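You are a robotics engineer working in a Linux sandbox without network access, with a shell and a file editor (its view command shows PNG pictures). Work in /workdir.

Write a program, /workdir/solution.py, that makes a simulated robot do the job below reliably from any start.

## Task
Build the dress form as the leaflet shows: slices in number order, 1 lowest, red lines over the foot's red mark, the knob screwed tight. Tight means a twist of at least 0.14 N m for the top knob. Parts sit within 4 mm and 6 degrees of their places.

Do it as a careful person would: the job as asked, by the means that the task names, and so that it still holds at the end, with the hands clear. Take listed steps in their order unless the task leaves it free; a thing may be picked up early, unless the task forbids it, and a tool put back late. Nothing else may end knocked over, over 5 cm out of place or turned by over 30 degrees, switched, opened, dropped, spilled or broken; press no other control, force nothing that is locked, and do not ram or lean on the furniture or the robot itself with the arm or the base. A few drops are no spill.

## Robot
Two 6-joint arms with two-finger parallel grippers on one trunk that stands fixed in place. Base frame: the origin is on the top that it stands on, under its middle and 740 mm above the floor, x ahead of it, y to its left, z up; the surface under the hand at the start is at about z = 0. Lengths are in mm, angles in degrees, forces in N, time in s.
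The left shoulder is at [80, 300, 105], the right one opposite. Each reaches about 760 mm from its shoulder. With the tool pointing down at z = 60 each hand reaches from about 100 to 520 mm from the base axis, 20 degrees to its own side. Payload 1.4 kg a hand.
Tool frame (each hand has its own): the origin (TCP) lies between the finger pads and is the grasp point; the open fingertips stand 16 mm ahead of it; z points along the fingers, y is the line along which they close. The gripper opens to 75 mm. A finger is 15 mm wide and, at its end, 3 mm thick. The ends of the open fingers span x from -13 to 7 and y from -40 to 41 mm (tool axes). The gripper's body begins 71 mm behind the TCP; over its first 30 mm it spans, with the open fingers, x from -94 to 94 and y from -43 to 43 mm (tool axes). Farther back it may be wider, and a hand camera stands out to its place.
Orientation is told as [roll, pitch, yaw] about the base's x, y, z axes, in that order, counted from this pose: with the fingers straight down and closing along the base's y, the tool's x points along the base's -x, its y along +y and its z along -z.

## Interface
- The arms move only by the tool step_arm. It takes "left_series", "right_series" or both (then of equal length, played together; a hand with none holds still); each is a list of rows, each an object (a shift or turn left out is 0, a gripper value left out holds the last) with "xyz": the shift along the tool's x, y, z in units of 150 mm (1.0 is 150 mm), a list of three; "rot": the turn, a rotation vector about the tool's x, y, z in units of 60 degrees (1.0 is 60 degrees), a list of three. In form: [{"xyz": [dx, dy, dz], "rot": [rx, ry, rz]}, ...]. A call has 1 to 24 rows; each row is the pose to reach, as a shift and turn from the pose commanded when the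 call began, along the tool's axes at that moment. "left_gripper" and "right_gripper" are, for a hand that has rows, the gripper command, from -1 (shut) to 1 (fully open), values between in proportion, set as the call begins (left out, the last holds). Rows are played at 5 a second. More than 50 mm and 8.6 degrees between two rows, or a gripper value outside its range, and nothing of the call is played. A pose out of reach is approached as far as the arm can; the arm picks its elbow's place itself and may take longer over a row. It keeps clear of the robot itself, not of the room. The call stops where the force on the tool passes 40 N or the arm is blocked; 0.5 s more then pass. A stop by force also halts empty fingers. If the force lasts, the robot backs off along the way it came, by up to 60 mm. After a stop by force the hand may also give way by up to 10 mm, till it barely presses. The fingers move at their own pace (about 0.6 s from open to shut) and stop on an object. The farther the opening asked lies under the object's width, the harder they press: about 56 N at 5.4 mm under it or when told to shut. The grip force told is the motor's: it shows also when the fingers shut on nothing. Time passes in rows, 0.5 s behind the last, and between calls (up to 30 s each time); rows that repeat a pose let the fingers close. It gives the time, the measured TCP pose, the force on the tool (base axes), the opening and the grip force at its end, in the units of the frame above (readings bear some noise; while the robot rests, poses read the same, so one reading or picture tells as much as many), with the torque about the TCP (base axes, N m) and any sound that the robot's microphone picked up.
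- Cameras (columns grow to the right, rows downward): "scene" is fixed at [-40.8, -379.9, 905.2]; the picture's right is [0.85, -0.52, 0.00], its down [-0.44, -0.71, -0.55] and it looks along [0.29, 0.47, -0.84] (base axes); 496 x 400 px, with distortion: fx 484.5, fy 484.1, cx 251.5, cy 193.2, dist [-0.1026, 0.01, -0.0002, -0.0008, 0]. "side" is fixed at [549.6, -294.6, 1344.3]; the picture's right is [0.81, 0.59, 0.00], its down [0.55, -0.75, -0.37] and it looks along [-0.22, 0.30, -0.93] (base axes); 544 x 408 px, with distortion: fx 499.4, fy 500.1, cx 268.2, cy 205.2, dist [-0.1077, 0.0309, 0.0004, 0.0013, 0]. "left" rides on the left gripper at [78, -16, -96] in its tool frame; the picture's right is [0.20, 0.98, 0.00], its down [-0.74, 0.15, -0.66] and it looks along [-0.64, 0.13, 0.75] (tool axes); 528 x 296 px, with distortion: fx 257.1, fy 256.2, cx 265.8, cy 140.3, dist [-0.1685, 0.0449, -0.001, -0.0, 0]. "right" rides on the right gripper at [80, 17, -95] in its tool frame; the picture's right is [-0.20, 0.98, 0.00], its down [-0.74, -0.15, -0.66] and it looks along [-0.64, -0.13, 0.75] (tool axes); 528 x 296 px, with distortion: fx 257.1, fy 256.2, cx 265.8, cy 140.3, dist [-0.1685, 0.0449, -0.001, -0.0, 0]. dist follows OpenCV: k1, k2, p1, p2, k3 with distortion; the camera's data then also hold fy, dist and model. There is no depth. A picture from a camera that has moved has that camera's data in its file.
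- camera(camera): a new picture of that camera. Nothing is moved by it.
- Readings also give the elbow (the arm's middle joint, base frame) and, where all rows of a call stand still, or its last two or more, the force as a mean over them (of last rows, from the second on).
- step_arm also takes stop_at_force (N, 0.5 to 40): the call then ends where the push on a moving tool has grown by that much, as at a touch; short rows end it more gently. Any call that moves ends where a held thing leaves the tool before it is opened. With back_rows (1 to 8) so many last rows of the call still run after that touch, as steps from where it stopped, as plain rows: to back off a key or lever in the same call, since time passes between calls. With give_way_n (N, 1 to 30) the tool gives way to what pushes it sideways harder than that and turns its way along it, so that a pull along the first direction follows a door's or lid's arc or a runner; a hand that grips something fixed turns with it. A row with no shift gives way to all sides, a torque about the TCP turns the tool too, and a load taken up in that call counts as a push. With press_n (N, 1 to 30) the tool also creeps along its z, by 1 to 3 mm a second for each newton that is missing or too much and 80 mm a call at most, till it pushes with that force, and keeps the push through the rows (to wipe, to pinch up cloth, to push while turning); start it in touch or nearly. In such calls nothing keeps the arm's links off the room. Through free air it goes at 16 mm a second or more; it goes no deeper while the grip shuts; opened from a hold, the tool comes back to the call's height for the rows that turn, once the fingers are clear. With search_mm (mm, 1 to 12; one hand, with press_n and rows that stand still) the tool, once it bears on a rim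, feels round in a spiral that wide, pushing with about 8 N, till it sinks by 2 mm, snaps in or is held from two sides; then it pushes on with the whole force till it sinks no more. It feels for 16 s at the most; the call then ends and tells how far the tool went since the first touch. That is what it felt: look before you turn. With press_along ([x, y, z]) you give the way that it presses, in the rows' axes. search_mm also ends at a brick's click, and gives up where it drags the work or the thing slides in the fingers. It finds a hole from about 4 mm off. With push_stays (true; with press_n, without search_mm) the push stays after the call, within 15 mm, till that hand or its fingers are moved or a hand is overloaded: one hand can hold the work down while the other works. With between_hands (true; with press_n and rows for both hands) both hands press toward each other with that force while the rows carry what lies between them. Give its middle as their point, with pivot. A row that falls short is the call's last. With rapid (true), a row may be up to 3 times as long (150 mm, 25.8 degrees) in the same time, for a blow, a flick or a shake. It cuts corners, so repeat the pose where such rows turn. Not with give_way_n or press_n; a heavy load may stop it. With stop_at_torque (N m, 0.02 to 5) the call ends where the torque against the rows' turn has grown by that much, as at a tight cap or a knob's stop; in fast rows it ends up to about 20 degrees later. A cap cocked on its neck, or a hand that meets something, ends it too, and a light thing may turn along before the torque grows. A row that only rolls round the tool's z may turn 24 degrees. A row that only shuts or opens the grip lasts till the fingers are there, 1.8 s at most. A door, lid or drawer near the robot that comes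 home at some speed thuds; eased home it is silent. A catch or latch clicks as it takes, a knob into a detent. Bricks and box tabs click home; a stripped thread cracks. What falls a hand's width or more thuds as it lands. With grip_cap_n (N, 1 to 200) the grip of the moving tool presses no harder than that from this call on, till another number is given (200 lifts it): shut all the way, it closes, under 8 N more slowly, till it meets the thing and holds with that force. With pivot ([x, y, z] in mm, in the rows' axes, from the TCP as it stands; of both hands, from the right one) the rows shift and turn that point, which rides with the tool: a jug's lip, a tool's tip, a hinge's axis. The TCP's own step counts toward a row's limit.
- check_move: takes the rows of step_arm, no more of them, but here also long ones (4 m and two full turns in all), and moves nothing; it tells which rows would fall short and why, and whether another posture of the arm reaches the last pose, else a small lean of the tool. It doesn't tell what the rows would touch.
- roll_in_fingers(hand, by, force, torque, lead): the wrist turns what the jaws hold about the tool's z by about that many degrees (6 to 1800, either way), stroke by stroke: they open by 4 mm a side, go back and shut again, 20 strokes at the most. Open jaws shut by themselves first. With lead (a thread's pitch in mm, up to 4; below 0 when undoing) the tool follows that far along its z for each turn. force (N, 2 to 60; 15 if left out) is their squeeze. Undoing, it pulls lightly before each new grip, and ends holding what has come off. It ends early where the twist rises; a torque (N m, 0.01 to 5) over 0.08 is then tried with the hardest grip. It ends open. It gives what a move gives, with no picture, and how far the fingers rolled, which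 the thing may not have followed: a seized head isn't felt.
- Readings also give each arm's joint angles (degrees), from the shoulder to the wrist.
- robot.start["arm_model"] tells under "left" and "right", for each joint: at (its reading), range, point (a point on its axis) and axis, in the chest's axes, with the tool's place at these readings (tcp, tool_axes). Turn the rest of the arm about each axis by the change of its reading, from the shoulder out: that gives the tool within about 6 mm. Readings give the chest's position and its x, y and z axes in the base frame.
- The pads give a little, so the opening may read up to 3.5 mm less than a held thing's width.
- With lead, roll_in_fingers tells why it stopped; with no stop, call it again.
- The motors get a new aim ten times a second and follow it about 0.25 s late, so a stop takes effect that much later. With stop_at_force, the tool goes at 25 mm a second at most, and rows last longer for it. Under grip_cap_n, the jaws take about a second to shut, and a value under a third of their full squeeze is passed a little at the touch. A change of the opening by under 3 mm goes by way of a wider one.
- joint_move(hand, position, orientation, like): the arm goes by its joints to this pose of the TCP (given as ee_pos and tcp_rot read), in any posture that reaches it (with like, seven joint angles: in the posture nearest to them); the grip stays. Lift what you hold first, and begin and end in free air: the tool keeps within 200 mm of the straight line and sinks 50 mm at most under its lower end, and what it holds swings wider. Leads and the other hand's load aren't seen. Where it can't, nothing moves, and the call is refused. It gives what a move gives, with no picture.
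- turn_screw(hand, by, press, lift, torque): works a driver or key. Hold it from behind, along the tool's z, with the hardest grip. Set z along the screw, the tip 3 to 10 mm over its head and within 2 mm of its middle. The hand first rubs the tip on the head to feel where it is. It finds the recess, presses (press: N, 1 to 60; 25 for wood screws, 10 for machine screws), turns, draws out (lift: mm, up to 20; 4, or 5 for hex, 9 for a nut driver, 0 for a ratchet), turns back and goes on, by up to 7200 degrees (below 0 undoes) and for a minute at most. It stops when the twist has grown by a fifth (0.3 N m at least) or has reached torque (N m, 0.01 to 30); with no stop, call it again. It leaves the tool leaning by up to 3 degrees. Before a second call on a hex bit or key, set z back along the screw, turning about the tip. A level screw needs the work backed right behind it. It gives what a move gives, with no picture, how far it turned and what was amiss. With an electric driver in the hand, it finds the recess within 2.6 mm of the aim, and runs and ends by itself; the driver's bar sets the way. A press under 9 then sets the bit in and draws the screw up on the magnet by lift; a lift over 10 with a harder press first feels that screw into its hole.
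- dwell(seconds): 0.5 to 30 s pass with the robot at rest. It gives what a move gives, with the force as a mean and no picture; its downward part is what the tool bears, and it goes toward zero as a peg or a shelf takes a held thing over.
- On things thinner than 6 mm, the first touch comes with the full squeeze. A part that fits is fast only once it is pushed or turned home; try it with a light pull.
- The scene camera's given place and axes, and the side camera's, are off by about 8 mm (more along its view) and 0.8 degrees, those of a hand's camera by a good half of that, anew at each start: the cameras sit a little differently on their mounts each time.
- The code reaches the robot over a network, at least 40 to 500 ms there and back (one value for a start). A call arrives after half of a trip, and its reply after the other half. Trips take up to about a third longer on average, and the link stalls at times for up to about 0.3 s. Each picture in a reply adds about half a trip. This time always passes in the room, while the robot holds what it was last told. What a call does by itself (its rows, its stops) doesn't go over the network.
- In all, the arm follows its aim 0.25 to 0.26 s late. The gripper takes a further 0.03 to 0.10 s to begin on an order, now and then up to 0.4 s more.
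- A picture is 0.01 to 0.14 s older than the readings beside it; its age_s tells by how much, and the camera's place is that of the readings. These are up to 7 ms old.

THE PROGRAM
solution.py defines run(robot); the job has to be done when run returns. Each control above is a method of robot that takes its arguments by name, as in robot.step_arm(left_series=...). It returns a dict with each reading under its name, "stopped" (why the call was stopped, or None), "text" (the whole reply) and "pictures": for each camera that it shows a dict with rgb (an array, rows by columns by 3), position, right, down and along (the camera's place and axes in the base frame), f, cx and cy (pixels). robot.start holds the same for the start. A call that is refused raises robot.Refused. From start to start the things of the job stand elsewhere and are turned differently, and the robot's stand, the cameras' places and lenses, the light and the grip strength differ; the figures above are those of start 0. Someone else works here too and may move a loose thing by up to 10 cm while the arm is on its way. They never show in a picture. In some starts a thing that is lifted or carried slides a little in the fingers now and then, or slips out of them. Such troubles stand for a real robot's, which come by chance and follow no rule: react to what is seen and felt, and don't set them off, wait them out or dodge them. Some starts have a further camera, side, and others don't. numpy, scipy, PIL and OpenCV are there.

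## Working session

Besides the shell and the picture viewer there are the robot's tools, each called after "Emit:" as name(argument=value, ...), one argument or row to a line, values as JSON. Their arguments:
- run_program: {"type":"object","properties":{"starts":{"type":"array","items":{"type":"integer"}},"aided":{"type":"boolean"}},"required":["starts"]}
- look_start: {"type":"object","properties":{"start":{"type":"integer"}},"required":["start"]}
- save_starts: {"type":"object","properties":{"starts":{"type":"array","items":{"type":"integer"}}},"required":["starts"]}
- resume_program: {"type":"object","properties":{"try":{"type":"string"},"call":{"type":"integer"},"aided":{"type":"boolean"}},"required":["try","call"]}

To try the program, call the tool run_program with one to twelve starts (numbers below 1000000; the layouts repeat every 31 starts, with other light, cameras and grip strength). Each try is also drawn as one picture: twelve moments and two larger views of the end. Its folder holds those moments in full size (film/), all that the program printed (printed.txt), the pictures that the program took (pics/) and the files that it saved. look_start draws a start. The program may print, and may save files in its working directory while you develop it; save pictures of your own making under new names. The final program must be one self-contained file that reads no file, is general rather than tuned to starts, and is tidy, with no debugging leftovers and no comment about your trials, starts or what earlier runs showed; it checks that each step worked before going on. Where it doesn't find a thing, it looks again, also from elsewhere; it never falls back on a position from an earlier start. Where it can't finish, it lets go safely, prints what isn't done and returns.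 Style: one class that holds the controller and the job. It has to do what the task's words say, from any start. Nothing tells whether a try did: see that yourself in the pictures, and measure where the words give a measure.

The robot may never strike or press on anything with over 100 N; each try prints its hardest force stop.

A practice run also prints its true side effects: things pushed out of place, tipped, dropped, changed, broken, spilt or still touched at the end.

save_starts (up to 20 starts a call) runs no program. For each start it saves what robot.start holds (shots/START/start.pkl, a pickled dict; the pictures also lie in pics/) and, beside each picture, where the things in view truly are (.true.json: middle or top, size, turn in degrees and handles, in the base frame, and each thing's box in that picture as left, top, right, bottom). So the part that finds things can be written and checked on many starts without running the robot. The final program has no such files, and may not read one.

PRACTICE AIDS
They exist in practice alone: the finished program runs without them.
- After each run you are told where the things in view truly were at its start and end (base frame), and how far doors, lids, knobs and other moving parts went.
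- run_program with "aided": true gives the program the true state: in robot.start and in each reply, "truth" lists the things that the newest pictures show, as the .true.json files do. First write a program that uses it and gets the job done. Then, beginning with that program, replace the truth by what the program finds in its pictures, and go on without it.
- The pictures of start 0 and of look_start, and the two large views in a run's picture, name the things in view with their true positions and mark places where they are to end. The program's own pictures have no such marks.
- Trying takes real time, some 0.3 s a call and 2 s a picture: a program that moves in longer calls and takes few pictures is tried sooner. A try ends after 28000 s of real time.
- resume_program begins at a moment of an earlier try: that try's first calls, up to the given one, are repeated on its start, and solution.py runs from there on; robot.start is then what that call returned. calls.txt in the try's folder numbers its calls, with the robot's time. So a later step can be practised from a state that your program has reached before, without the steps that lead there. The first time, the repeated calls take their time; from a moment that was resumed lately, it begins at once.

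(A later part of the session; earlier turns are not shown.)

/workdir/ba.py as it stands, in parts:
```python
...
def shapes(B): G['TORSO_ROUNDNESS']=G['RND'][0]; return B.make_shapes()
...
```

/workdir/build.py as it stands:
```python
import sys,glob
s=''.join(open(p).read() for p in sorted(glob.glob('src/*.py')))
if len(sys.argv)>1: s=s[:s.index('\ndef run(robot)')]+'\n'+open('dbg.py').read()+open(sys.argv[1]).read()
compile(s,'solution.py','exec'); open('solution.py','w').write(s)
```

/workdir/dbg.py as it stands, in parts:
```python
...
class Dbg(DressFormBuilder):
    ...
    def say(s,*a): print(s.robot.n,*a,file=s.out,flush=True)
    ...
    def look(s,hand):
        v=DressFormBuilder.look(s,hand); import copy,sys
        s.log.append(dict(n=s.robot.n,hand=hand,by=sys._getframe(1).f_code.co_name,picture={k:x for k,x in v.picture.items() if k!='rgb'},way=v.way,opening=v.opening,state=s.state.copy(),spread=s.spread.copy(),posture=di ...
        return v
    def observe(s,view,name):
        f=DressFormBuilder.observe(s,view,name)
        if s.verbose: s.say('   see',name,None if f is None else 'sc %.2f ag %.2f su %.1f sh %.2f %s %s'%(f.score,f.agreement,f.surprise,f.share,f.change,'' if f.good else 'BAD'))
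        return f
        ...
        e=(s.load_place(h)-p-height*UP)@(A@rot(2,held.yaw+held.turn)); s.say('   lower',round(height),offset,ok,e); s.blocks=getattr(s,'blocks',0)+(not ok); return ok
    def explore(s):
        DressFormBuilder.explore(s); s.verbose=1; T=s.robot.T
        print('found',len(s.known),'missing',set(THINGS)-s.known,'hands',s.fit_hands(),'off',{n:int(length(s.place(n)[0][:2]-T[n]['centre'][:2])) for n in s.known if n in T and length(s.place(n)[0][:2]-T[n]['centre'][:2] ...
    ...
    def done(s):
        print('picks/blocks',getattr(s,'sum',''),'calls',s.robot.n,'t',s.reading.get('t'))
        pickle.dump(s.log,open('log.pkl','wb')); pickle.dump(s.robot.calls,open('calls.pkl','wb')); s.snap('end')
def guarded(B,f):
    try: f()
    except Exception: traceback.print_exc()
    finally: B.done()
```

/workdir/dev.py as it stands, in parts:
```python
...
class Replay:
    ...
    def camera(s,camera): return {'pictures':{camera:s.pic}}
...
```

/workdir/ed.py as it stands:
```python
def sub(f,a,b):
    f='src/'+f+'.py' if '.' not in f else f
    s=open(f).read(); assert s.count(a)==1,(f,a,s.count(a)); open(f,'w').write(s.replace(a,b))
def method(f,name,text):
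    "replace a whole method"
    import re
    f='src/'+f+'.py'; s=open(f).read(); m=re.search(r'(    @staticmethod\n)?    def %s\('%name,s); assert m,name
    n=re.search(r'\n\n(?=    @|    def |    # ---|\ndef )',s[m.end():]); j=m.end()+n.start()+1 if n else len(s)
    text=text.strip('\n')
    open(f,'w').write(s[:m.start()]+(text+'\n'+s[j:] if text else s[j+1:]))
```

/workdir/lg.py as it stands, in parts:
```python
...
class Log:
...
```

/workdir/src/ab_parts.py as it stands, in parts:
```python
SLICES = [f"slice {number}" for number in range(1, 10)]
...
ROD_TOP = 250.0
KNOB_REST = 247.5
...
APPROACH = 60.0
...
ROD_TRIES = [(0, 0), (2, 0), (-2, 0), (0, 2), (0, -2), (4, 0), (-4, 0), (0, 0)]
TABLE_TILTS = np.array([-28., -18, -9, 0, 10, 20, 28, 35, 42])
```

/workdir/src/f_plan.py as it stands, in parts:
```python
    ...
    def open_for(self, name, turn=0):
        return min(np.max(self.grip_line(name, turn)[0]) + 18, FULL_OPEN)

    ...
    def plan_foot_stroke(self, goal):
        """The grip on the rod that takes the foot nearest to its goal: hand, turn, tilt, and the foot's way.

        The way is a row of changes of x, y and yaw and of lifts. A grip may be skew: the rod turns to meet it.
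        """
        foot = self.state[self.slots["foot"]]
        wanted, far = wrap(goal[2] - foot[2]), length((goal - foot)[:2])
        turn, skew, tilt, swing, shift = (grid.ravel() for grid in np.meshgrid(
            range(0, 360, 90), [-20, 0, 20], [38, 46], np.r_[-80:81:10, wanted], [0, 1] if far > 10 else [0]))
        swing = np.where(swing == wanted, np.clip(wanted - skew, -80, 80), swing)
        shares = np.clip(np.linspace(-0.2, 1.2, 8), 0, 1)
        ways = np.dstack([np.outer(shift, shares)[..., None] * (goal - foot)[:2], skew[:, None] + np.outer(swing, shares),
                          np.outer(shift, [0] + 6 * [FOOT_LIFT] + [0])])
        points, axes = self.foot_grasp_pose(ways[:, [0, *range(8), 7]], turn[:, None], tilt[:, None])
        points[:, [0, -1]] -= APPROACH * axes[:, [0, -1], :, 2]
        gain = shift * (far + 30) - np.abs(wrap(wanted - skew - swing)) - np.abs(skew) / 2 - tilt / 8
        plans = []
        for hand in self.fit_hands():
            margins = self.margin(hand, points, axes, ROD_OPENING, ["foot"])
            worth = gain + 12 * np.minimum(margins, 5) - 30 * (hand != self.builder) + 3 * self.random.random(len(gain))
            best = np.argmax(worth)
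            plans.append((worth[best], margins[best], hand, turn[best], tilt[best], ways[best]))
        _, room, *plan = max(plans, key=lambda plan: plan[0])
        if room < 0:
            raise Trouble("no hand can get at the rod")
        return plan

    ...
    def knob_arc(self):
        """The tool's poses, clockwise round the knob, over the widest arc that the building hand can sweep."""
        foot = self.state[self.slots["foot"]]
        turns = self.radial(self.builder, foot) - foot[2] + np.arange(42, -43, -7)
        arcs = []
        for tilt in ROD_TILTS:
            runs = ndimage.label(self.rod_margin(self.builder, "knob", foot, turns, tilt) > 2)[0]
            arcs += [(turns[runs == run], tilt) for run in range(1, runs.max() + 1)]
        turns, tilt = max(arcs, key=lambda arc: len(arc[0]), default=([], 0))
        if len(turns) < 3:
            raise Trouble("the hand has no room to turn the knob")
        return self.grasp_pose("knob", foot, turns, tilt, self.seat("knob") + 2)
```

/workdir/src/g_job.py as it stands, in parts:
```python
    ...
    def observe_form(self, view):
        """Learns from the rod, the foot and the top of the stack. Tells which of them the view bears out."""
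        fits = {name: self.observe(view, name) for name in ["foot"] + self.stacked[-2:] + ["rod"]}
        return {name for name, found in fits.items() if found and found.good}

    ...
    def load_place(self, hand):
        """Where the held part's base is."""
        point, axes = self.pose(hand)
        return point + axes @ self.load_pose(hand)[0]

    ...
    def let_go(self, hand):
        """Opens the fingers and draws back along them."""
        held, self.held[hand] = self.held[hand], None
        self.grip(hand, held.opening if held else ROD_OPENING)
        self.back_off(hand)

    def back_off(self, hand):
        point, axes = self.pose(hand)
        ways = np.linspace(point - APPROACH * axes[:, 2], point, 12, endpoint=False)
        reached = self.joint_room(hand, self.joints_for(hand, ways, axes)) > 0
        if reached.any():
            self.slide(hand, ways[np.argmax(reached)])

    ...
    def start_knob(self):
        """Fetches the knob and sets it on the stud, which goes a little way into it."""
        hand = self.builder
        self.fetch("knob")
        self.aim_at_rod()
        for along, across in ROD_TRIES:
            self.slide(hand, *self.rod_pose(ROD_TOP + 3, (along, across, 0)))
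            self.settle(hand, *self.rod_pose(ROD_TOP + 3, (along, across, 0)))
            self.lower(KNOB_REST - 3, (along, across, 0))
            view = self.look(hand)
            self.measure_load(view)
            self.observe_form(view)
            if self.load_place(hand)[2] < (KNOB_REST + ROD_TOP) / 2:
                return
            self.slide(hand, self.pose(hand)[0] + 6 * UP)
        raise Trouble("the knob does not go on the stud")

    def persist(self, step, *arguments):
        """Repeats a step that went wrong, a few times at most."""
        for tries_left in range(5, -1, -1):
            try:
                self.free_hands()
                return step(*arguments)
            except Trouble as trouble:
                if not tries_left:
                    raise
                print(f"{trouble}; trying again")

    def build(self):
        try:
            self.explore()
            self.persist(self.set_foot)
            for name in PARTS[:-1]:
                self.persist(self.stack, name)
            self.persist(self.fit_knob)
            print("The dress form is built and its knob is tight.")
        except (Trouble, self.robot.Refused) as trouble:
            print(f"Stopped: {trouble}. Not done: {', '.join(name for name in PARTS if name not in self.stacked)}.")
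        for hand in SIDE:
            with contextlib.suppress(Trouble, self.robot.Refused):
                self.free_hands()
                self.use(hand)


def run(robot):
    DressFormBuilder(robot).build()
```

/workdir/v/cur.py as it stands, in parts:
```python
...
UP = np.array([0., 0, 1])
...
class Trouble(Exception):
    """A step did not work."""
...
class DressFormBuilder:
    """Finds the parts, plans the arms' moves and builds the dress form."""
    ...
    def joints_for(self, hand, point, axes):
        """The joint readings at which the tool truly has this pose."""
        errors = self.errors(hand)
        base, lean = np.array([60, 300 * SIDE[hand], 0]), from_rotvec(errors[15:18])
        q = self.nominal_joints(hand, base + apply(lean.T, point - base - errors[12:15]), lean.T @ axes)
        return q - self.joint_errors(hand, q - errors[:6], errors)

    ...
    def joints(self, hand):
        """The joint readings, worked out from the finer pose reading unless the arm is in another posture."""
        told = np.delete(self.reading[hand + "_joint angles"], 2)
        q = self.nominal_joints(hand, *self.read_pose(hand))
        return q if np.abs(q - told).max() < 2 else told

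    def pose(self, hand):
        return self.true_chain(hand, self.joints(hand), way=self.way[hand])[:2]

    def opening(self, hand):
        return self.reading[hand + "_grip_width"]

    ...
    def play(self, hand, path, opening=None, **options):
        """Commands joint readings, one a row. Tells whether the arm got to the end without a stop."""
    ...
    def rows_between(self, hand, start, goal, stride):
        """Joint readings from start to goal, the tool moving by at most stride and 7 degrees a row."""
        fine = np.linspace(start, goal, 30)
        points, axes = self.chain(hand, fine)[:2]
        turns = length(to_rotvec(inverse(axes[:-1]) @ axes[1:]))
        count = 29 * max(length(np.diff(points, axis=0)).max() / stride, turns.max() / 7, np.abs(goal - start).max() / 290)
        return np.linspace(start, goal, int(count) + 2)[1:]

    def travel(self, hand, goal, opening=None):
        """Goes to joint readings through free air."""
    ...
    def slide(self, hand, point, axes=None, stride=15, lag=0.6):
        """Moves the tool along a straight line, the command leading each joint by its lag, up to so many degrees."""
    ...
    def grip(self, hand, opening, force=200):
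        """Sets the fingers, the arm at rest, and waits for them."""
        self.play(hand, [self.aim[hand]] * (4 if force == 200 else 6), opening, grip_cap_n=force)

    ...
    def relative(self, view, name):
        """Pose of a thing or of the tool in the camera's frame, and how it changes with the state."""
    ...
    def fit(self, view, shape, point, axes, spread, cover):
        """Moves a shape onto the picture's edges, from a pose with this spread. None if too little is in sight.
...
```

View /workdir/v/a.png

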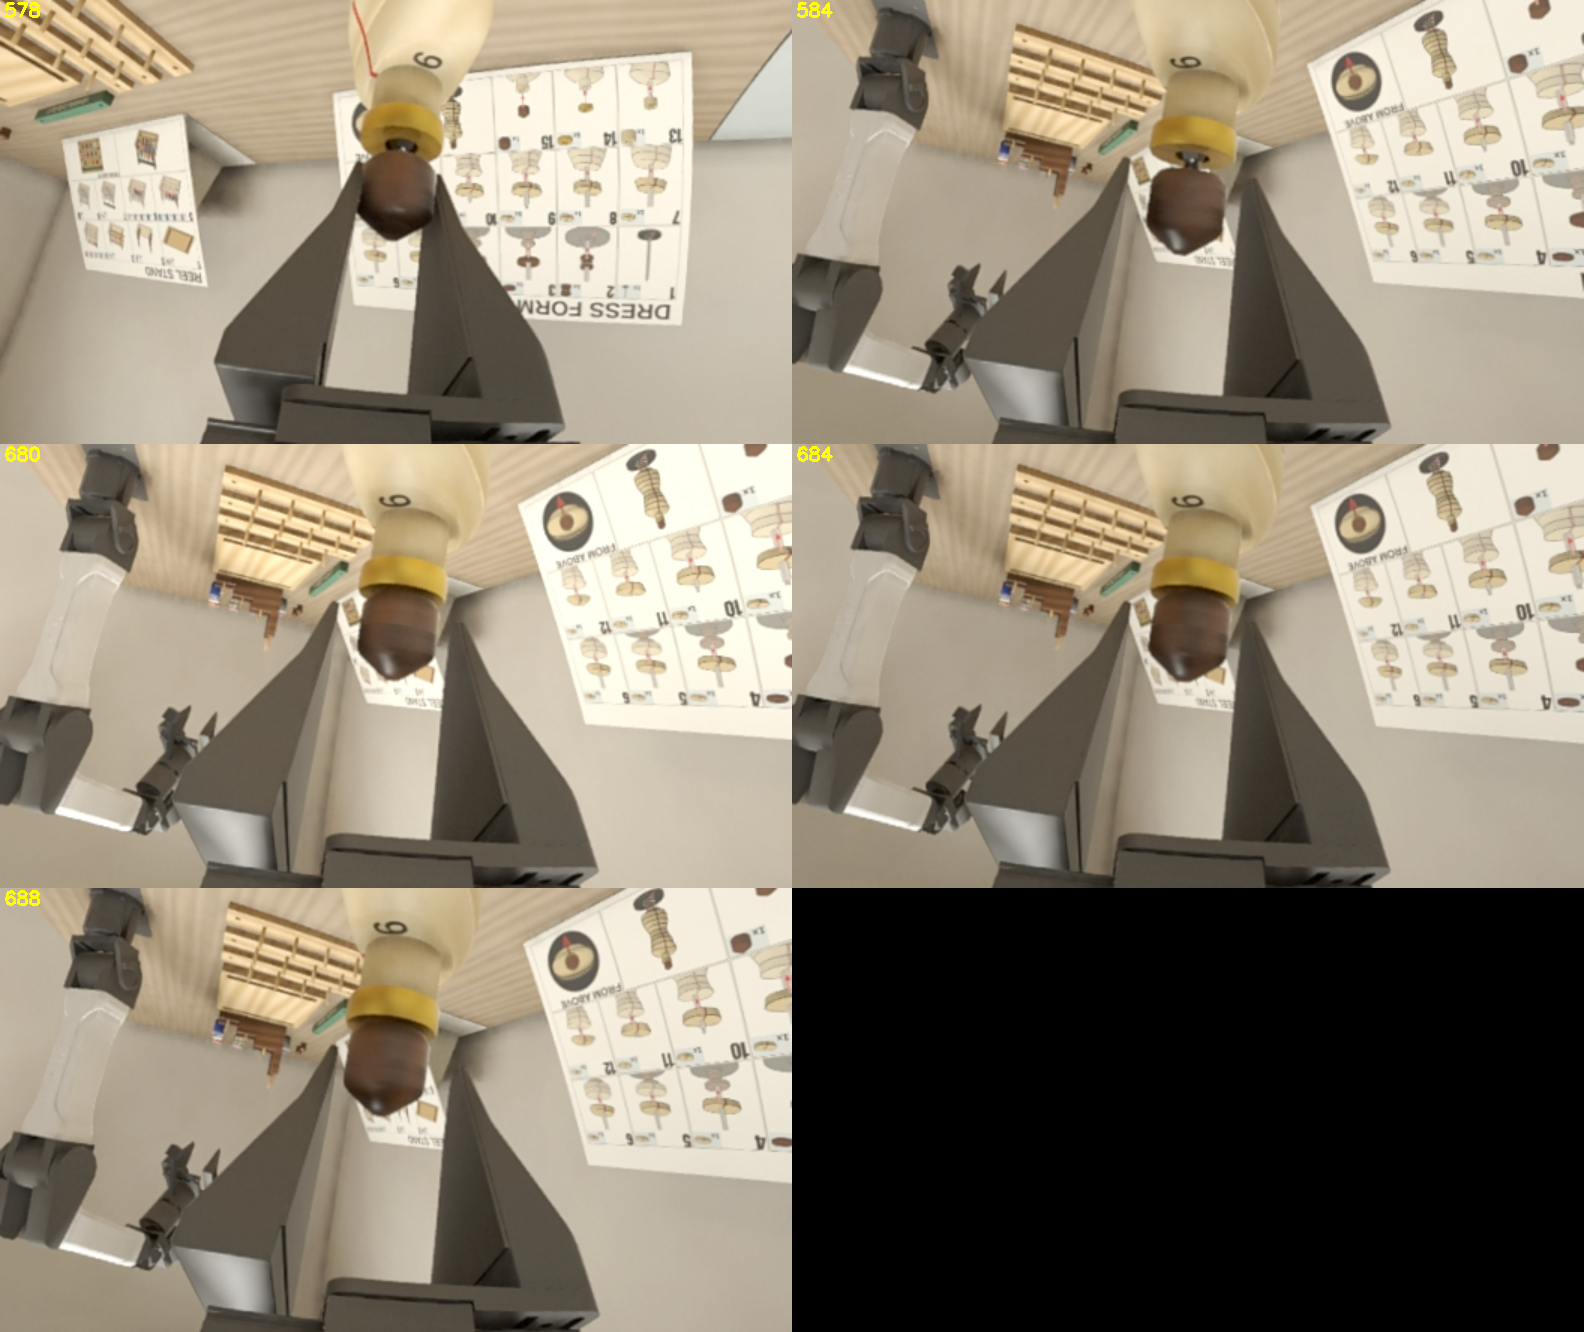

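View /workdir/runs/017_start3/film.png

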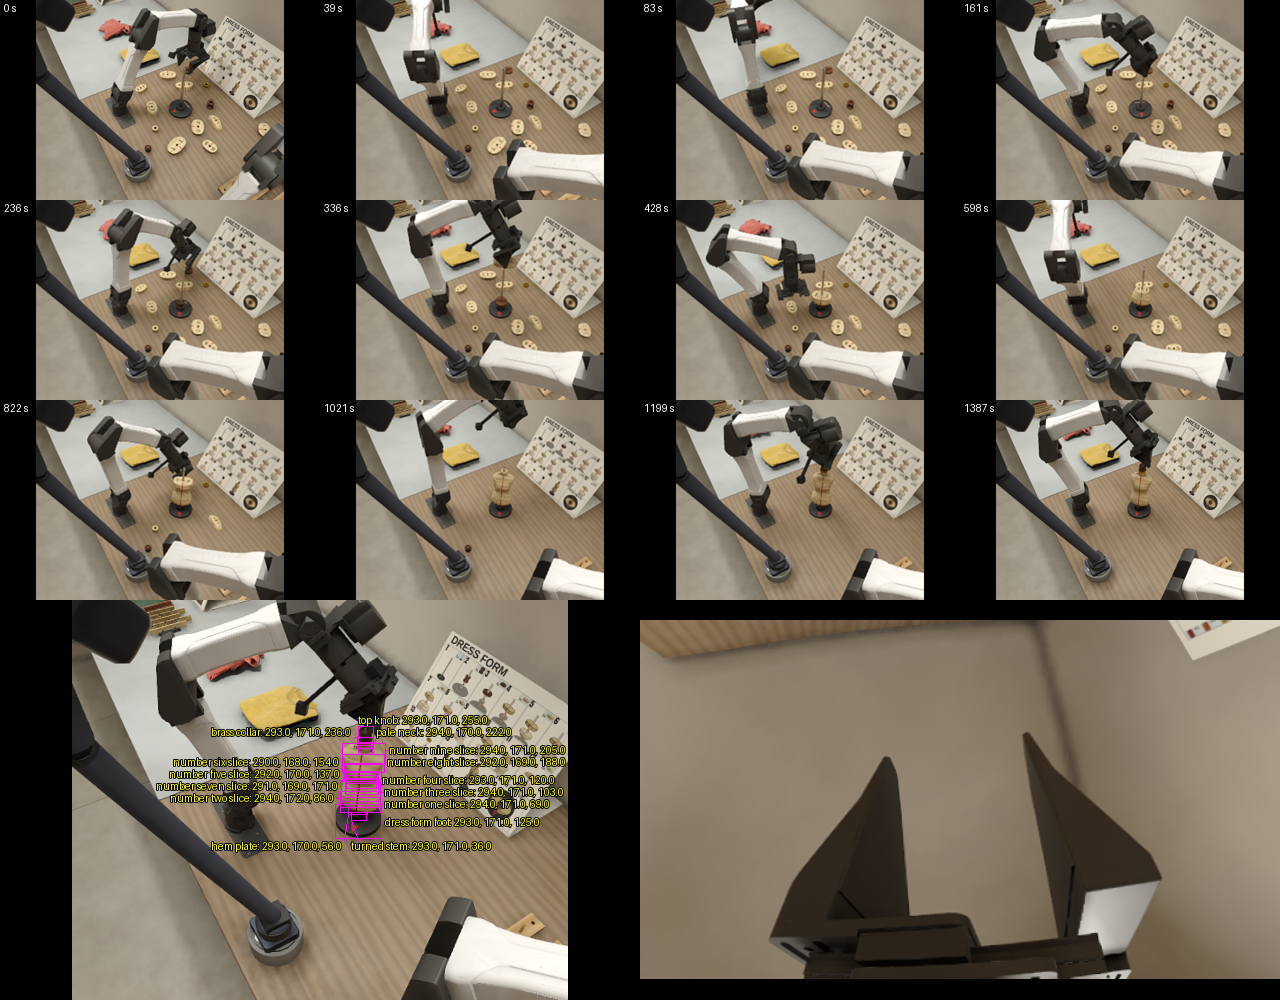

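```bash
cd /workdir && python3 - <<'E'
from ed import *
sub('src/f_plan.py',"APPROACH * axes[:, [0, -1], :, 2]","APPROACH * axes[..., 2][:, [0, -1]]")
E
cat > d3.py <<'E'
class X(Dbg):
    def main(s):
        h=s.builder
        P,A=s.knob_arc(); Q=s.joints_for(h,P,A); s.aim[h]=Q[0]
        def tell(tag):
            r=dict(s.reading); s.robot.camera(camera='left'); T=s.robot.T
            s.say(tag,'w',s.opening(h),'gf',r[h+'_gripper_force'],'lag',(s.joints(h)-s.aim[h]).round(2),'T',r[h+'_ft_torque'],'F',r[h+'_force'],r['stopped'] or '',[r[x] for x in r if 'sound' in x],'knob',T['knob']['centre'],T['knob']['yaw'],T['knob']['tilt'],'s9',T['slice 9']['yaw'],T['slice 9']['centre'])
        for k in range(3):
            s.grip(h,0); tell('shut')
            for q in Q[1:] if k else Q[4::4]:
                s.play(h,s.rows_between(h,s.aim[h],q,30)); tell('step')
            s.grip(h,42); tell('open')
            s.play(h,Q[::-1])
def run(robot):
    B=X(robot,'/workdir/runs/017_start3/snap_arc_581.pkl'); guarded(B,B.main)
E
python3 build.py d3.py; python3 -c "
from lg import *
L=Log('017_start3')
for k,t in L.L[688]['truth'].items(): print(k,t['centre'],t['yaw'],t['tilt'])
L=Log('016_start3')
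for n,c in L.C.items():
    if n<110 and c[3].get('by') in('slide','grip') : print(n,c[3]['by'],c[3]['left_tcp_rot'],c[3]['left_ft_torque'],c[3]['left_force'],c[3]['left_grip_width'])
" | head -60
```

```text
foot [293.0, 171.0, 125.0] -49.0 0
stem [293.0, 171.0, 36.0] -134.0 0
hem plate [293.0, 170.0, 56.0] 141.0 0
slice 1 [294.0, 171.0, 69.0] -49.0 0
slice 2 [294.0, 172.0, 86.0] -48.0 0
slice 3 [294.0, 172.0, 103.0] -49.0 0
slice 4 [293.0, 171.0, 120.0] -48.0 0
slice 5 [292.0, 170.0, 137.0] -48.0 0
slice 6 [290.0, 168.0, 154.0] -48.0 0
slice 7 [291.0, 169.0, 171.0] -48.0 0
slice 8 [292.0, 169.0, 188.0] -48.0 0
slice 9 [294.0, 171.0, 205.0] -49.0 0
neck [293.0, 170.0, 222.0] -90.0 0
collar [293.0, 171.0, 236.0] 127.0 0
knob [293.0, 171.0, 255.0] -44.0 0
folded yellow t-shirt [316.0, 601.0, 30.0] -89.0 0
stepped cheek [305.0, -715.0, 84.0] -90.0 0
leaflet [641.0, 166.0, 133.0] -89.0 0
```

Emit:
resume_program(
  try="017_start3",
  call=677,
  aided=true,
)

```text
start 3: the program ran to its end; ended at 1422 s after 69 calls; force stops 0; side effects: none; picture: runs/018_start3/film.png
truly, at the start (base frame, mm): dress form foot middle [300.0, 168.0, 125.0], turned -88.0 degrees; turned stem middle [426.0, 113.0, 16.0], turned -177.0 degrees; hem plate middle [481.0, 372.0, 5.0], turned -169.0 degrees; number one slice middle [178.0, 14.0, 9.0], turned 19.0 degrees; number two slice middle [365.0, 385.0, 9.0], turned 149.0 degrees; number three slice middle [191.0, 238.0, 9.0], turned -109.0 degrees; number four slice middle [202.0, 369.0, 9.0], turned -168.0 degrees; number five slice middle [288.0, -58.0, 9.0], turned 103.0 degrees; number six slice middle [536.0, -117.0, 9.0], turned -129.0 degrees; number seven slice middle [301.0, 44.0, 9.0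], turned -125.0 degrees; number eight slice middle [395.0, 279.0, 9.0], turned -23.0 degrees; number nine slice middle [389.0, 29.0, 9.0], turned 81.0 degrees; pale neck middle [145.0, 127.0, 9.0], turned -73.0 degrees; brass collar middle [496.0, 233.0, 5.0], turned -154.0 degrees; top knob middle [74.0, 59.0, 14.0], turned -126.0 degrees; peg rail middle [330.0, -294.0, 22.0], turned 0.0 degrees
truly, at the end (base frame, mm): dress form foot middle [304.0, 172.0, 125.0], turned -131.0 degrees; turned stem middle [305.0, 172.0, 36.0], turned 145.0 degrees; number one slice middle [305.0, 171.0, 69.0], turned -131.0 degrees; number two slice middle [305.0, 171.0, 86.0], turned -130.0 degrees; number three slice middle [305.0, 171.0, 103.0], turned -130.0 degrees; number four slice middle [304.0, 172.0, 120.0], turned -130.0 degrees; number five slice middle [304.0, 173.0, 137.0], turned -130.0 degrees; number six slice middle [301.0, 174.0, 154.0], turned -129.0 degrees; number seven slice middle [302.0, 174.0, 171.0], turned -129.0 degrees; number eight slice middle [303.0, 173.0, 188.0], turned -128.0 degrees; number nine slice middle [305.0, 171.0, 205.0], turned -130.0 degrees; pale neck middle [304.0, 171.0, 222.0], turned -171.0 degrees; brass collar middle [304.0, 171.0, 236.0], turned 47.0 degrees; top knob middle [304.0, 172.0, 255.0], turned -128.0 degrees; stepped cheek middle [305.0, -715.0, 84.0], turned -90.0 degrees; reel stand base middle [310.0, -540.0, 9.0], turned -90.0 degrees
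picks/blocks  calls 650 t 1421.5
```

```bash
cd /workdir && cut -c1-260 runs/018_start3/detail.txt
```

```text
583 shut w 24.4 gf 58.0 lag [-0.4  0.2  0.1 -0.8  0.  -0.6] T [0.0, -0.04, 0.0] F [0.0, 0.2, -0.1]  [] knob [300.0, 169.0, 255.0] 115.0 0 s9 -41.0 [300.0, 169.0, 205.0]
585 step w 24.4 gf 58.0 lag [-0.3  0.5 -0.2 -0.4  0.2  0.3] T [-0.04, 0.13, 0.08] F [-1.3, 0.4, 1.0]  [] knob [300.0, 169.0, 255.0] 88.0 0 s9 -41.0 [300.0, 169.0, 205.0]
587 step w 24.4 gf 57.6 lag [ 0.2  0.2  0.2 -0.8  0.6  0.4] T [-0.03, 0.12, 0.02] F [0.2, 0.2, -0.2]  [] knob [299.0, 169.0, 255.0] 60.0 0 s9 -41.0 [300.0, 169.0, 205.0]
589 step w 24.3 gf 57.7 lag [ 0.3  0.2  0.1 -0.7  0.2  0.4] T [0.18, -0.07, 0.04] F [-1.6, -1.1, -0.1]  [] knob [300.0, 169.0, 255.0] 32.0 0 s9 -41.0 [300.0, 169.0, 205.0]
591 open w 42.2 gf 0.1 lag [ 0.4  0.2  0.1 -0.7  0.2  0.4] T [-0.01, -0.01, 0.02] F [0.2, 0.4, -0.4]  [] knob [300.0, 169.0, 255.0] 32.0 0 s9 -41.0 [300.0, 169.0, 205.0]
594 shut w 24.8 gf 58.4 lag [-0.2  0.2  0.1 -0.4  0.2 -0.1] T [-0.08, -0.03, 0.01] F [0.2, 1.4, -0.1]  [] knob [300.0, 169.0, 255.0] 32.0 0 s9 -41.0 [300.0, 169.0, 205.0]
596 step w 24.8 gf 58.2 lag [-0.1  0.8 -0.5  0.3  0.6  0.8] T [-0.16, -0.18, 0.06] F [-0.9, 0.1, 0.1]  [] knob [300.0, 169.0, 255.0] 26.0 0 s9 -41.0 [300.0, 169.0, 205.0]
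598 step w 24.8 gf 57.6 lag [-0.1  0.6 -0.2 -0.   0.4  0.4] T [-0.09, -0.04, 0.05] F [0.1, 0.0, -0.5]  [] knob [300.0, 169.0, 255.0] 19.0 0 s9 -41.0 [300.0, 169.0, 205.0]
600 step w 24.8 gf 58.0 lag [-0.1  0.3  0.1 -0.4  0.4 -0. ] T [0.01, 0.17, 0.04] F [1.0, -0.6, 0.8]  [] knob [299.0, 169.0, 255.0] 11.0 0 s9 -41.0 [300.0, 169.0, 205.0]
602 step w 24.8 gf 58.0 lag [-0.1  0.5 -0.2 -0.1  0.4  0.1] T [-0.07, -0.11, 0.02] F [-0.9, -0.7, 0.5]  [] knob [300.0, 169.0, 255.0] 4.0 0 s9 -41.0 [300.0, 169.0, 205.0]
604 step w 24.8 gf 58.1 lag [-0.2  0.3  0.  -0.3  0.2  0. ] T [0.27, -0.02, 0.07] F [-1.5, -1.9, -0.7]  [] knob [300.0, 169.0, 255.0] -3.0 0 s9 -41.0 [300.0, 169.0, 205.0]
606 step w 24.8 gf 57.1 lag [-0.1  0.4 -0.1 -0.2  0.2  0.1] T [0.21, -0.07, 0.05] F [0.1, -3.0, 3.0]  [] knob [300.0, 169.0, 255.0] -10.0 0 s9 -41.0 [300.0, 169.0, 205.0]
608 step w 24.8 gf 57.8 lag [ 0.2  0.3 -0.  -0.4  0.8  0.6] T [0.12, -0.01, 0.13] F [-1.7, -0.5, -0.1]  [] knob [300.0, 169.0, 255.0] -16.0 0 s9 -41.0 [300.0, 169.0, 205.0]
610 step w 24.8 gf 57.8 lag [ 0.2 -0.3  0.6 -0.9  0.5  0.5] T [0.18, 0.11, 0.18] F [1.4, -0.9, 2.7]  [] knob [300.0, 169.0, 255.0] -23.0 0 s9 -41.0 [300.0, 169.0, 205.0]
612 step w 24.8 gf 58.4 lag [ 0.  -0.1  0.4 -0.8  0.4  0.7] T [0.05, -0.2, 0.22] F [-0.9, 0.4, -0.3]  [] knob [300.0, 169.0, 255.0] -30.0 0 s9 -41.0 [300.0, 169.0, 205.0]
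614 step w 24.8 gf 58.4 lag [ 0.2 -0.1  0.2 -0.6  0.8  0.9] T [-0.07, -0.16, 0.18] F [-0.6, 0.2, 0.7]  [] knob [300.0, 170.0, 255.0] -36.0 0 s9 -43.0 [300.0, 170.0, 205.0]
616 step w 24.8 gf 58.2 lag [ 0.1 -0.2  0.4 -0.9  1.1  1.8] T [0.01, -0.1, 0.35] F [-1.1, -1.1, 0.2]  [] knob [300.0, 171.0, 255.0] -42.0 0 s9 -45.0 [300.0, 171.0, 205.0]
618 step w 24.8 gf 58.0 lag [-0.2 -0.2  0.3 -0.7  0.8  1.4] T [0.06, -0.16, 0.3] F [-0.5, 0.4, 2.7]  [] knob [300.0, 172.0, 255.0] -49.0 0 s9 -51.0 [301.0, 173.0, 205.0]
620 open w 41.9 gf 0.0 lag [-0.3 -0.2  0.4 -0.7  0.2  0.5] T [0.03, 0.03, 0.01] F [-0.4, 0.3, 0.4]  [] knob [300.0, 172.0, 255.0] -49.0 0 s9 -51.0 [301.0, 173.0, 205.0]
623 shut w 24.6 gf 58.2 lag [-0.5 -0.1  0.4 -0.4  0.3 -0.4] T [-0.2, -0.04, 0.01] F [0.4, 2.5, -0.7]  [] knob [300.0, 172.0, 255.0] -48.0 0 s9 -51.0 [300.0, 172.0, 205.0]
625 step w 24.6 gf 58.3 lag [-0.6  0.5 -0.1 -0.1  0.9  0.7] T [0.02, 0.16, 0.22] F [0.0, 0.9, -0.3]  [] knob [302.0, 172.0, 255.0] -54.0 0 s9 -56.0 [303.0, 172.0, 205.0]
627 step w 24.6 gf 58.2 lag [-0.2  0.3  0.1 -0.1  1.3  1.4] T [0.12, 0.13, 0.33] F [-0.1, -1.9, 1.8]  [] knob [301.0, 171.0, 255.0] -60.0 0 s9 -62.0 [302.0, 171.0, 205.0]
629 step w 24.6 gf 58.3 lag [-0.3  0.1  0.2 -0.2  1.2  1.4] T [0.13, 0.11, 0.36] F [0.2, -1.4, 1.6]  [] knob [301.0, 172.0, 255.0] -67.0 0 s9 -69.0 [302.0, 172.0, 205.0]
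631 step w 24.6 gf 57.7 lag [-0.4  0.4  0.  -0.3  1.4  1.6] T [-0.01, 0.05, 0.44] F [0.8, -0.8, 2.7]  [] knob [303.0, 172.0, 255.0] -74.0 0 s9 -75.0 [304.0, 172.0, 205.0]
633 step w 24.6 gf 58.0 lag [-0.5  0.4  0.  -0.4  1.2  1.5] T [0.04, 0.0, 0.5] F [-1.0, -1.3, -0.1]  [] knob [303.0, 172.0, 255.0] -81.0 0 s9 -82.0 [304.0, 172.0, 205.0]
635 step w 24.6 gf 58.1 lag [-0.   0.3  0.1 -0.6  2.   2.1] T [0.01, 0.12, 0.3] F [0.8, -0.4, 0.9]  [] knob [304.0, 172.0, 255.0] -87.0 0 s9 -88.0 [304.0, 172.0, 205.0]
637 step w 24.6 gf 57.9 lag [-0.1  0.3  0.1 -0.8  1.6  1.7] T [-0.04, 0.04, 0.4] F [-0.3, -1.4, 0.0]  [] knob [303.0, 171.0, 255.0] -94.0 0 s9 -95.0 [304.0, 171.0, 205.0]
639 step w 24.6 gf 58.1 lag [-0.  -0.   0.4 -1.   1.6  2. ] T [0.04, 0.02, 0.46] F [-1.9, -0.2, 0.4]  [] knob [302.0, 171.0, 255.0] -101.0 0 s9 -102.0 [303.0, 171.0, 205.0]
641 step w 24.6 gf 58.3 lag [-0.3 -0.2  0.5 -1.1  1.4  1.9] T [0.07, 0.02, 0.52] F [0.8, -1.8, 1.1]  [] knob [303.0, 172.0, 255.0] -108.0 0 s9 -109.0 [303.0, 171.0, 205.0]
643 step w 24.6 gf 57.6 lag [-0.1  0.   0.3 -1.1  1.4  1.9] T [-0.01, -0.14, 0.4] F [-2.2, -0.2, 0.2]  [] knob [303.0, 171.0, 255.0] -115.0 0 s9 -116.0 [303.0, 171.0, 205.0]
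645 step w 24.7 gf 58.2 lag [-0.1  0.3 -0.1 -1.1  1.4  1.2] T [-0.14, 0.06, 0.1] F [-0.5, 0.7, -0.8]  [] knob [305.0, 172.0, 255.0] -122.0 0 s9 -123.0 [305.0, 172.0, 205.0]
647 step w 24.7 gf 57.9 lag [-0.3  0.1  0.2 -1.4  1.3  1.8] T [0.19, -0.22, 0.25] F [-1.8, -1.9, -0.4]  [] knob [304.0, 172.0, 255.0] -129.0 0 s9 -130.0 [305.0, 171.0, 205.0]
649 open w 41.7 gf 0.1 lag [-0.1  0.1  0.2 -1.3  1.   0.8] T [0.03, -0.04, 0.05] F [-1.1, 0.0, 0.0]  [] knob [304.0, 172.0, 255.0] -128.0 0 s9 -130.0 [305.0, 171.0, 205.0]
```

```bash
cd /workdir && cat ed.py && python3 - <<'E'
from ed import *
sub('src/g_job.py','''        fits = {name: self.observe(view, name) for name in ["foot"] + self.stacked[-2:] + ["rod"]}
''','''        names = SLICES[-1:] + ["neck", "collar"] if "knob" in self.stacked else ["foot"] + self.stacked[-2:] + ["rod"]
        fits = {name: self.observe(view, name) for name in names}
''')
sub('src/g_job.py','''            if self.load_place(hand)[2] < (KNOB_REST + ROD_TOP) / 2:
                return
            self.slide(hand, self.pose(hand)[0] + 6 * UP)
        raise Trouble("the knob does not go on the stud")
''','''            if self.load_place(hand)[2] < (KNOB_REST + ROD_TOP) / 2:
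                self.stacked.append("knob")
                return self.let_go(hand)
            self.slide(hand, self.pose(hand)[0] + 6 * UP)
        raise Trouble("the knob does not go on the stud")

    def knob_gap(self):
        """Looks how far the knob is above the collar. If it isn't on the rod, it counts as loose again."""
        view = self.look(self.builder)
        self.observe_form(view)
        point, axes, _ = self.relative(view, "knob")
        frame = np.kron(np.eye(2), axes)
        spread = frame @ np.diag(np.square([1.2, 1.2, 2.5, 1.5, 1.5, 0.1])) @ frame.T
        found = self.fit(view, self.shapes["knob"], point + 3 * axes[:, 2], axes, spread, view.hand_depth)
        if found is None or found.score * found.agreement < 0.2:
            self.stacked.remove("knob")
            self.known.discard("knob")
            self.back_off(self.builder)
            raise Trouble("the knob is not on the stud")
        return (found.point - point) @ axes[:, 2]

    def turn_knob(self, twists, force):
        """One clockwise stroke, which ends early if the knob is tight. Gives the angle turned and whether it is."""
        hand, (points, axes) = self.builder, self.knob_arc()
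        self.slide(hand, points[0], axes[0])
        self.grip(hand, 0, force)
        turned, tight = 0, False
        for q in self.joints_for(hand, points, axes)[2::2]:
            if tight or self.opening(hand) < 22 or not self.play(hand, self.rows_between(hand, self.aim[hand], q, 30)):
                break
            turned += 2 * KNOB_STEP
            twists.append(self.reading[hand + "_ft_torque"][2])
            tight = np.mean(twists[-2:]) - np.clip(np.median(twists), 0, 0.1) > KNOB_TWIST
        self.grip(hand, self.open_for("knob"))
        return turned, tight

    def fit_knob(self):
        """Screws the knob down until it takes a firm twist; the form's own weight is all that holds against it."""
        if "knob" not in self.stacked:
            self.start_knob()
        hand, (points, axes) = self.builder, self.knob_arc()
        point, axes = points[len(points) // 2], axes[len(points) // 2]
        self.travel(hand, self.joints_for(hand, point - APPROACH * axes[:, 2], axes), self.open_for("knob"))
        gap, total, twists = self.knob_gap(), 0, [0]
        self.slide(hand, point, axes)
        while total < 10 * 360:
            turned, tight = self.turn_knob(twists, 25 if gap > 5 and total < 720 else 200)
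            gap, total = self.knob_gap(), total + max(turned, 30)
            if tight and gap < 2.5:
                return self.back_off(hand)
        self.back_off(hand)
        raise Trouble("the knob does not get tight")
''')
sub('src/f_plan.py','np.arange(42, -43, -7)','KNOB_STEP * np.arange(6, -7, -1)')
sub('src/ab_parts.py','''TABLE_TILTS =''','''KNOB_STEP = 7.0
KNOB_TWIST = 0.2     # N m beyond the idle reading, well over the 0.14 that count as tight
TABLE_TILTS =''')
sub('dbg.py','''    def explore(s):''','''    def knob_gap(s):
        g=DressFormBuilder.knob_gap(s); T=s.robot.T; s.say('   gap %.1f'%g,'knob' in T and (T['knob']['centre'],T['knob']['yaw'],T['knob']['tilt'],T['slice 9']['yaw'])); return g
    def turn_knob(s,tw,f):
        n=len(tw); r=DressFormBuilder.turn_knob(s,tw,f); s.say('stroke',f,r,tw[n:]); s.tw=tw; return r
    def explore(s):''')
sub('dbg.py',"""'t',s.reading.get('t'))""","""'t',s.reading.get('t'),'twists',getattr(s,'tw',[])[-5:])""")
E
cat > d1.py <<'E'
def run(robot):
    B=Dbg(robot); guarded(B,B.build)
E
cat > d2.py <<'E'
def run(robot):
    B=Dbg(robot,'/workdir/runs/017_start3/snap_knob_560.pkl'); B.verbose=1; guarded(B,lambda:B.persist(B.fit_knob))
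E
python3 build.py d2.py; cat t10.py
```

```text
def sub(f,a,b):
    f='src/'+f+'.py' if '.' not in f else f
    s=open(f).read(); assert s.count(a)==1,(f,a,s.count(a)); open(f,'w').write(s.replace(a,b))
def method(f,name,text):
    "replace a whole method"
    import re
    f='src/'+f+'.py'; s=open(f).read(); m=re.search(r'(    @staticmethod\n)?    def %s\('%name,s); assert m,name
    n=re.search(r'\n\n(?=    @|    def |    # ---|\ndef )',s[m.end():]); j=m.end()+n.start()+1 if n else len(s)
    text=text.strip('\n')
    open(f,'w').write(s[:m.start()]+(text+'\n'+s[j:] if text else s[j+1:]))
from dev import *
def synth(i):
    B=builder(i); T=tplaces(i)
    for n in T: B.put(n,T[n],[.5,.5,.5])
    B.spread[:84,:84]*=0.01
    X,Y=np.meshgrid(*[ROOM_CORNER[k]+np.arange(0,ROOM_SIZE[k],8)+4 for k in(0,1)],indexing='ij'); P=np.array([T[n][:2] for n in T])
    x0=max(500,T['foot'][0]+60,max(T[n][0]+25 for n in T )+25); yc=np.mean([P[:,1].min(),P[:,1].max()])
    H=np.full(X.shape,-100.); leaf=(X>x0)&(abs(Y-yc-40)<200)&(length(np.dstack([X,Y])[:,:,None]-P).min(-1)>35); H[leaf]=np.clip((X[leaf]-x0+12)*1.9,45,266)
    H[(Y<P[:,1].min()-60)&(X>200)|(Y>P[:,1].max()+70)|(X<95)&(abs(abs(Y)-300)<100)]=45
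    B.table=ndimage.distance_transform_edt(H<0)*8; B.set_room(H); B.first_places=P
    return B,T
if __name__=='__main__':
  for i in map(int,sys.argv[1:]):
    B,T=synth(i); t=time.time(); out=''
    for k in range(6):
        h,f=B.plan_foot(); B.builder=h; m=f-B.state[B.slots['foot']]
        if length(m[:2])<10 and abs(wrap(m[2]))<8: break
        try: hh,tu,ti,w=B.plan_foot_stroke(f)
        except Trouble: out+=' NOGRIP'; break
        B.put('foot',B.state[B.slots['foot']]+w[-1,:3],[.5]*3); out+=' [%s %d %d%s]'%(hh[0],length(w[-1,:2]),w[-1,2],'s' if w[0,2] else '')
    out+=' arc %d'%len(B.knob_arc()[0])
    if os.environ.get('FOOT'): print(i,h[0],'r %d'%length(f[:2]-[60,300*SIDE[h]]),out,flush=True); continue
    for n in PARTS:
        if n not in T: out+=' ?'; B.stacked.append(n); continue
        for k in range(4):
            g=B.plan_grasp(n)
            if g: out+=' %d'%g[1]; break
            try: hh,tu,ti,pl=B.plan_move(n)
            except Trouble: out+=' [%s FAIL %.0f]'%(n,B.dev_room); break
            B.put(n,pl,[.5]*3); out+=' '+hh[0].upper()+('/%d'%tu if n in SLICES and tu%180 else '')+('(%.0f)'%B.dev_room if B.dev_room<4 else '')+'>'
        B.stacked.append(n)
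    print(i,h[0],'r %d moved %d turned %d'%(length(f[:2]-[60,300*SIDE[h]]),length(f[:2]-T['foot'][:2]),wrap(f[2]-T['foot'][2])),out,'%.0fs'%(time.time()-t),flush=True)
```

Emit:
resume_program(
  try="017_start3",
  call=560,
  aided=true,
)

```text
start 3: the program ran to its end; ended at 1554 s after 288 calls; force stops 0; side effects: none; picture: runs/019_start3/film.png
truly, at the start (base frame, mm): dress form foot middle [300.0, 168.0, 125.0], turned -88.0 degrees; turned stem middle [426.0, 113.0, 16.0], turned -177.0 degrees; hem plate middle [481.0, 372.0, 5.0], turned -169.0 degrees; number one slice middle [178.0, 14.0, 9.0], turned 19.0 degrees; number two slice middle [365.0, 385.0, 9.0], turned 149.0 degrees; number three slice middle [191.0, 238.0, 9.0], turned -109.0 degrees; number four slice middle [202.0, 369.0, 9.0], turned -168.0 degrees; number five slice middle [288.0, -58.0, 9.0], turned 103.0 degrees; number six slice middle [536.0, -117.0, 9.0], turned -129.0 degrees; number seven slice middle [301.0, 44.0, 9.0], turned -125.0 degrees; number eight slice middle [395.0, 279.0, 9.0], turned -23.0 degrees; number nine slice middle [389.0, 29.0, 9.0], turned 81.0 degrees; pale neck middle [145.0, 127.0, 9.0], turned -73.0 degrees; brass collar middle [496.0, 233.0, 5.0], turned -154.0 degrees; top knob middle [74.0, 59.0, 14.0], turned -126.0 degrees; peg rail middle [330.0, -294.0, 22.0], turned 0.0 degrees
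truly, at the end (base frame, mm): dress form foot middle [300.0, 171.0, 125.0], turned -51.0 degrees; turned stem middle [299.0, 172.0, 36.0], turned -136.0 degrees; hem plate middle [299.0, 171.0, 56.0], turned 139.0 degrees; number one slice middle [301.0, 172.0, 69.0], turned -51.0 degrees; number two slice middle [301.0, 172.0, 86.0], turned -50.0 degrees; number three slice middle [301.0, 172.0, 103.0], turned -51.0 degrees; number four slice middle [300.0, 171.0, 120.0], turned -50.0 degrees; number five slice middle [299.0, 171.0, 137.0], turned -50.0 degrees; number six slice middle [297.0, 169.0, 154.0], turned -50.0 degrees; number seven slice middle [298.0, 169.0, 171.0], turned -50.0 degrees; number eight slice middle [298.0, 170.0, 188.0], turned -49.0 degrees; number nine slice middle [300.0, 171.0, 205.0], turned -51.0 degrees; pale neck middle [300.0, 171.0, 222.0], turned -91.0 degrees; brass collar middle [299.0, 171.0, 236.0], turned 125.0 degrees; top knob middle [300.0, 171.0, 255.0], turned -50.0 degrees; stepped cheek middle [305.0, -715.0, 84.0], turned -90.0 degrees
picks/blocks  fib:1/0 calls 848 t 1553.4 twists [0.07, 0.01, 0.16, 0.28, 0.28]
```

```bash
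cd /workdir && grep -E "gap|stroke" runs/019_start3/detail.txt | cut -c1-150 | paste - - | cut -c1-220; FOOT=1 timeout 560 python3 t10.py $(seq 0 2 30) > /tmp/a.txt & FOOT=1 timeout 560 python3 t10.py $(seq 1 2 30) > /tmp/b.txt; wait; sort -n /tmp/a.txt /tmp/b.txt
```

```text
581    gap 7.0 ([299.0, 169.0, 261.0], -39.0, 0, -41.0)	591 stroke 25 (84.0, np.False_) [0.05, 0.05, 0.06, 0.08, 0.06, 0.06]
592    gap 6.8 ([299.0, 169.0, 261.0], -122.0, 0, -41.0)	601 stroke 25 (84.0, np.False_) [0.02, 0.03, 0.01, 0.07, 0.05, 0.02]
602    gap 6.7 ([299.0, 169.0, 260.0], 155.0, 0, -41.0)	611 stroke 25 (84.0, np.False_) [-0.01, 0.08, 0.04, 0.03, 0.08, 0.05]
612    gap 6.6 ([299.0, 169.0, 260.0], 72.0, 0, -41.0)	621 stroke 25 (84.0, np.False_) [0.03, 0.04, 0.05, 0.03, 0.06, 0.02]
622    gap 6.5 ([299.0, 169.0, 260.0], -11.0, 0, -41.0)	631 stroke 25 (84.0, np.False_) [0.03, 0.02, 0.08, 0.08, 0.04, 0.07]
632    gap 6.2 ([299.0, 169.0, 260.0], -94.0, 0, -41.0)	641 stroke 25 (84.0, np.False_) [0.04, 0.02, 0.03, 0.04, 0.08, 0.03]
642    gap 6.0 ([299.0, 169.0, 259.0], -178.0, 0, -41.0)	651 stroke 25 (84.0, np.False_) [0.06, 0.01, 0.03, 0.08, 0.01, 0.06]
652    gap 5.7 ([299.0, 169.0, 259.0], 99.0, 0, -41.0)	661 stroke 25 (84.0, np.False_) [0.04, -0.04, 0.05, 0.07, 0.07, 0.03]
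662    gap 5.8 ([299.0, 169.0, 259.0], 16.0, 0, -41.0)	671 stroke 25 (84.0, np.False_) [0.06, 0.01, 0.01, 0.04, 0.05, 0.07]
672    gap 5.3 ([299.0, 169.0, 259.0], -68.0, 0, -41.0)	681 stroke 200 (84.0, np.False_) [0.02, 0.09, 0.02, 0.07, 0.06, 0.05]
682    gap 5.0 ([299.0, 169.0, 258.0], -150.0, 0, -41.0)	691 stroke 200 (84.0, np.False_) [0.04, 0.06, 0.06, 0.05, 0.05, 0.07]
692    gap 4.8 ([299.0, 169.0, 258.0], 126.0, 0, -41.0)	701 stroke 200 (84.0, np.False_) [0.05, 0.06, 0.01, 0.01, 0.07, 0.08]
702    gap 4.7 ([299.0, 169.0, 258.0], 42.0, 0, -41.0)	711 stroke 200 (84.0, np.False_) [0.06, 0.05, 0.06, 0.05, 0.06, -0.03]
712    gap 4.5 ([299.0, 169.0, 258.0], -41.0, 0, -41.0)	721 stroke 200 (84.0, np.False_) [0.02, 0.04, 0.08, 0.01, 0.08, 0.04]
722    gap 4.1 ([300.0, 169.0, 258.0], -124.0, 0, -41.0)	731 stroke 200 (84.0, np.False_) [0.06, 0.03, 0.07, 0.04, 0.06, 0.05]
732    gap 4.0 ([300.0, 169.0, 257.0], 151.0, 0, -41.0)	741 stroke 200 (84.0, np.False_) [0.02, 0.01, 0.02, 0.04, 0.03, 0.03]
742    gap 3.8 ([299.0, 169.0, 257.0], 69.0, 0, -41.0)	751 stroke 200 (84.0, np.False_) [0.07, 0.07, 0.07, 0.06, 0.01, 0.03]
752    gap 3.4 ([300.0, 169.0, 257.0], -14.0, 0, -41.0)	761 stroke 200 (84.0, np.False_) [0.07, 0.03, 0.0, 0.05, 0.01, 0.09]
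762    gap 3.5 ([300.0, 169.0, 257.0], -98.0, 0, -42.0)	771 stroke 200 (84.0, np.False_) [0.07, 0.03, 0.04, 0.06, 0.11, 0.02]
772    gap 3.0 ([299.0, 169.0, 256.0], 180.0, 0, -42.0)	781 stroke 200 (84.0, np.False_) [0.04, 0.03, 0.09, 0.06, 0.05, 0.01]
782    gap 2.8 ([300.0, 169.0, 256.0], 98.0, 0, -42.0)	791 stroke 200 (84.0, np.False_) [0.04, 0.05, 0.09, 0.03, 0.01, 0.09]
792    gap 2.5 ([300.0, 169.0, 256.0], 14.0, 0, -42.0)	801 stroke 200 (84.0, np.False_) [0.04, 0.07, -0.01, 0.04, 0.07, 0.03]
802    gap 2.2 ([300.0, 169.0, 256.0], -69.0, 0, -42.0)	811 stroke 200 (84.0, np.False_) [-0.01, 0.02, 0.0, 0.03, 0.04, 0.06]
812    gap 2.1 ([300.0, 169.0, 255.0], -151.0, 0, -42.0)	821 stroke 200 (84.0, np.False_) [0.02, -0.01, 0.02, 0.07, 0.05, 0.01]
822    gap 1.8 ([300.0, 169.0, 255.0], 126.0, 0, -42.0)	831 stroke 200 (84.0, np.False_) [0.07, 0.05, 0.02, 0.05, 0.04, 0.05]
832    gap 1.5 ([300.0, 169.0, 255.0], 42.0, 0, -42.0)	841 stroke 200 (84.0, np.False_) [0.04, 0.07, 0.07, 0.01, 0.16, 0.28]
842    gap 1.5 ([300.0, 169.0, 255.0], -39.0, 0, -42.0)	846 stroke 200 (14.0, np.True_) [0.28]
847    gap 1.2 ([300.0, 171.0, 255.0], -50.0, 0, -51.0)	
0 l r 331  [l 0 -80] [l 0 -29] arc 13
1 r r 388  [r 0 35] arc 13
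2 r r 421  [r 0 -24] arc 13
3 l r 273  [l 0 44s] arc 13
4 l r 334  [l 0 -40] [l 0 -24] arc 13
5 l r 190  [l 47 0s] arc 9
6 r r 408  [r 62 0] arc 13
7 l r 370  [l 0 80] [l 0 39s] arc 13
8 l r 286  [l 0 30] [l 0 30] arc 13
9 r r 358  arc 13
10 l r 259  [l 0 -30] [l 0 -34s] arc 13
11 l r 377  [l 0 -100s] [l 0 -25] arc 13
12 l r 186  [r 0 -30] [r 0 0] [r 29 -10] [r 0 0] [r 0 0] [r 0 0] arc 9
13 l r 287  [l 0 -43s] arc 13
14 l r 321  arc 13
15 l r 429  [l 0 -36] arc 13
16 l r 386  [l 0 32] arc 13
17 l r 383  [l 0 28] arc 13
18 l r 285  [l 0 -43s] arc 13
19 l r 304  arc 13
20 l r 402  [l 0 100s] [l 0 26] arc 13
21 l r 283  arc 13
22 l r 288  arc 13
23 l r 430  [l 33 -60] [l 0 -31] arc 13
24 l r 185  arc 9
25 l r 308  [l 0 36s] arc 13
26 l r 307  [l 0 -70] [l 0 -28] arc 13
27 l r 369  [l 0 25] arc 13
28 l r 350  [l 0 38s] arc 13
29 l r 316  [l 0 35s] arc 13
30 r r 356  [r 0 25s] arc 13
```

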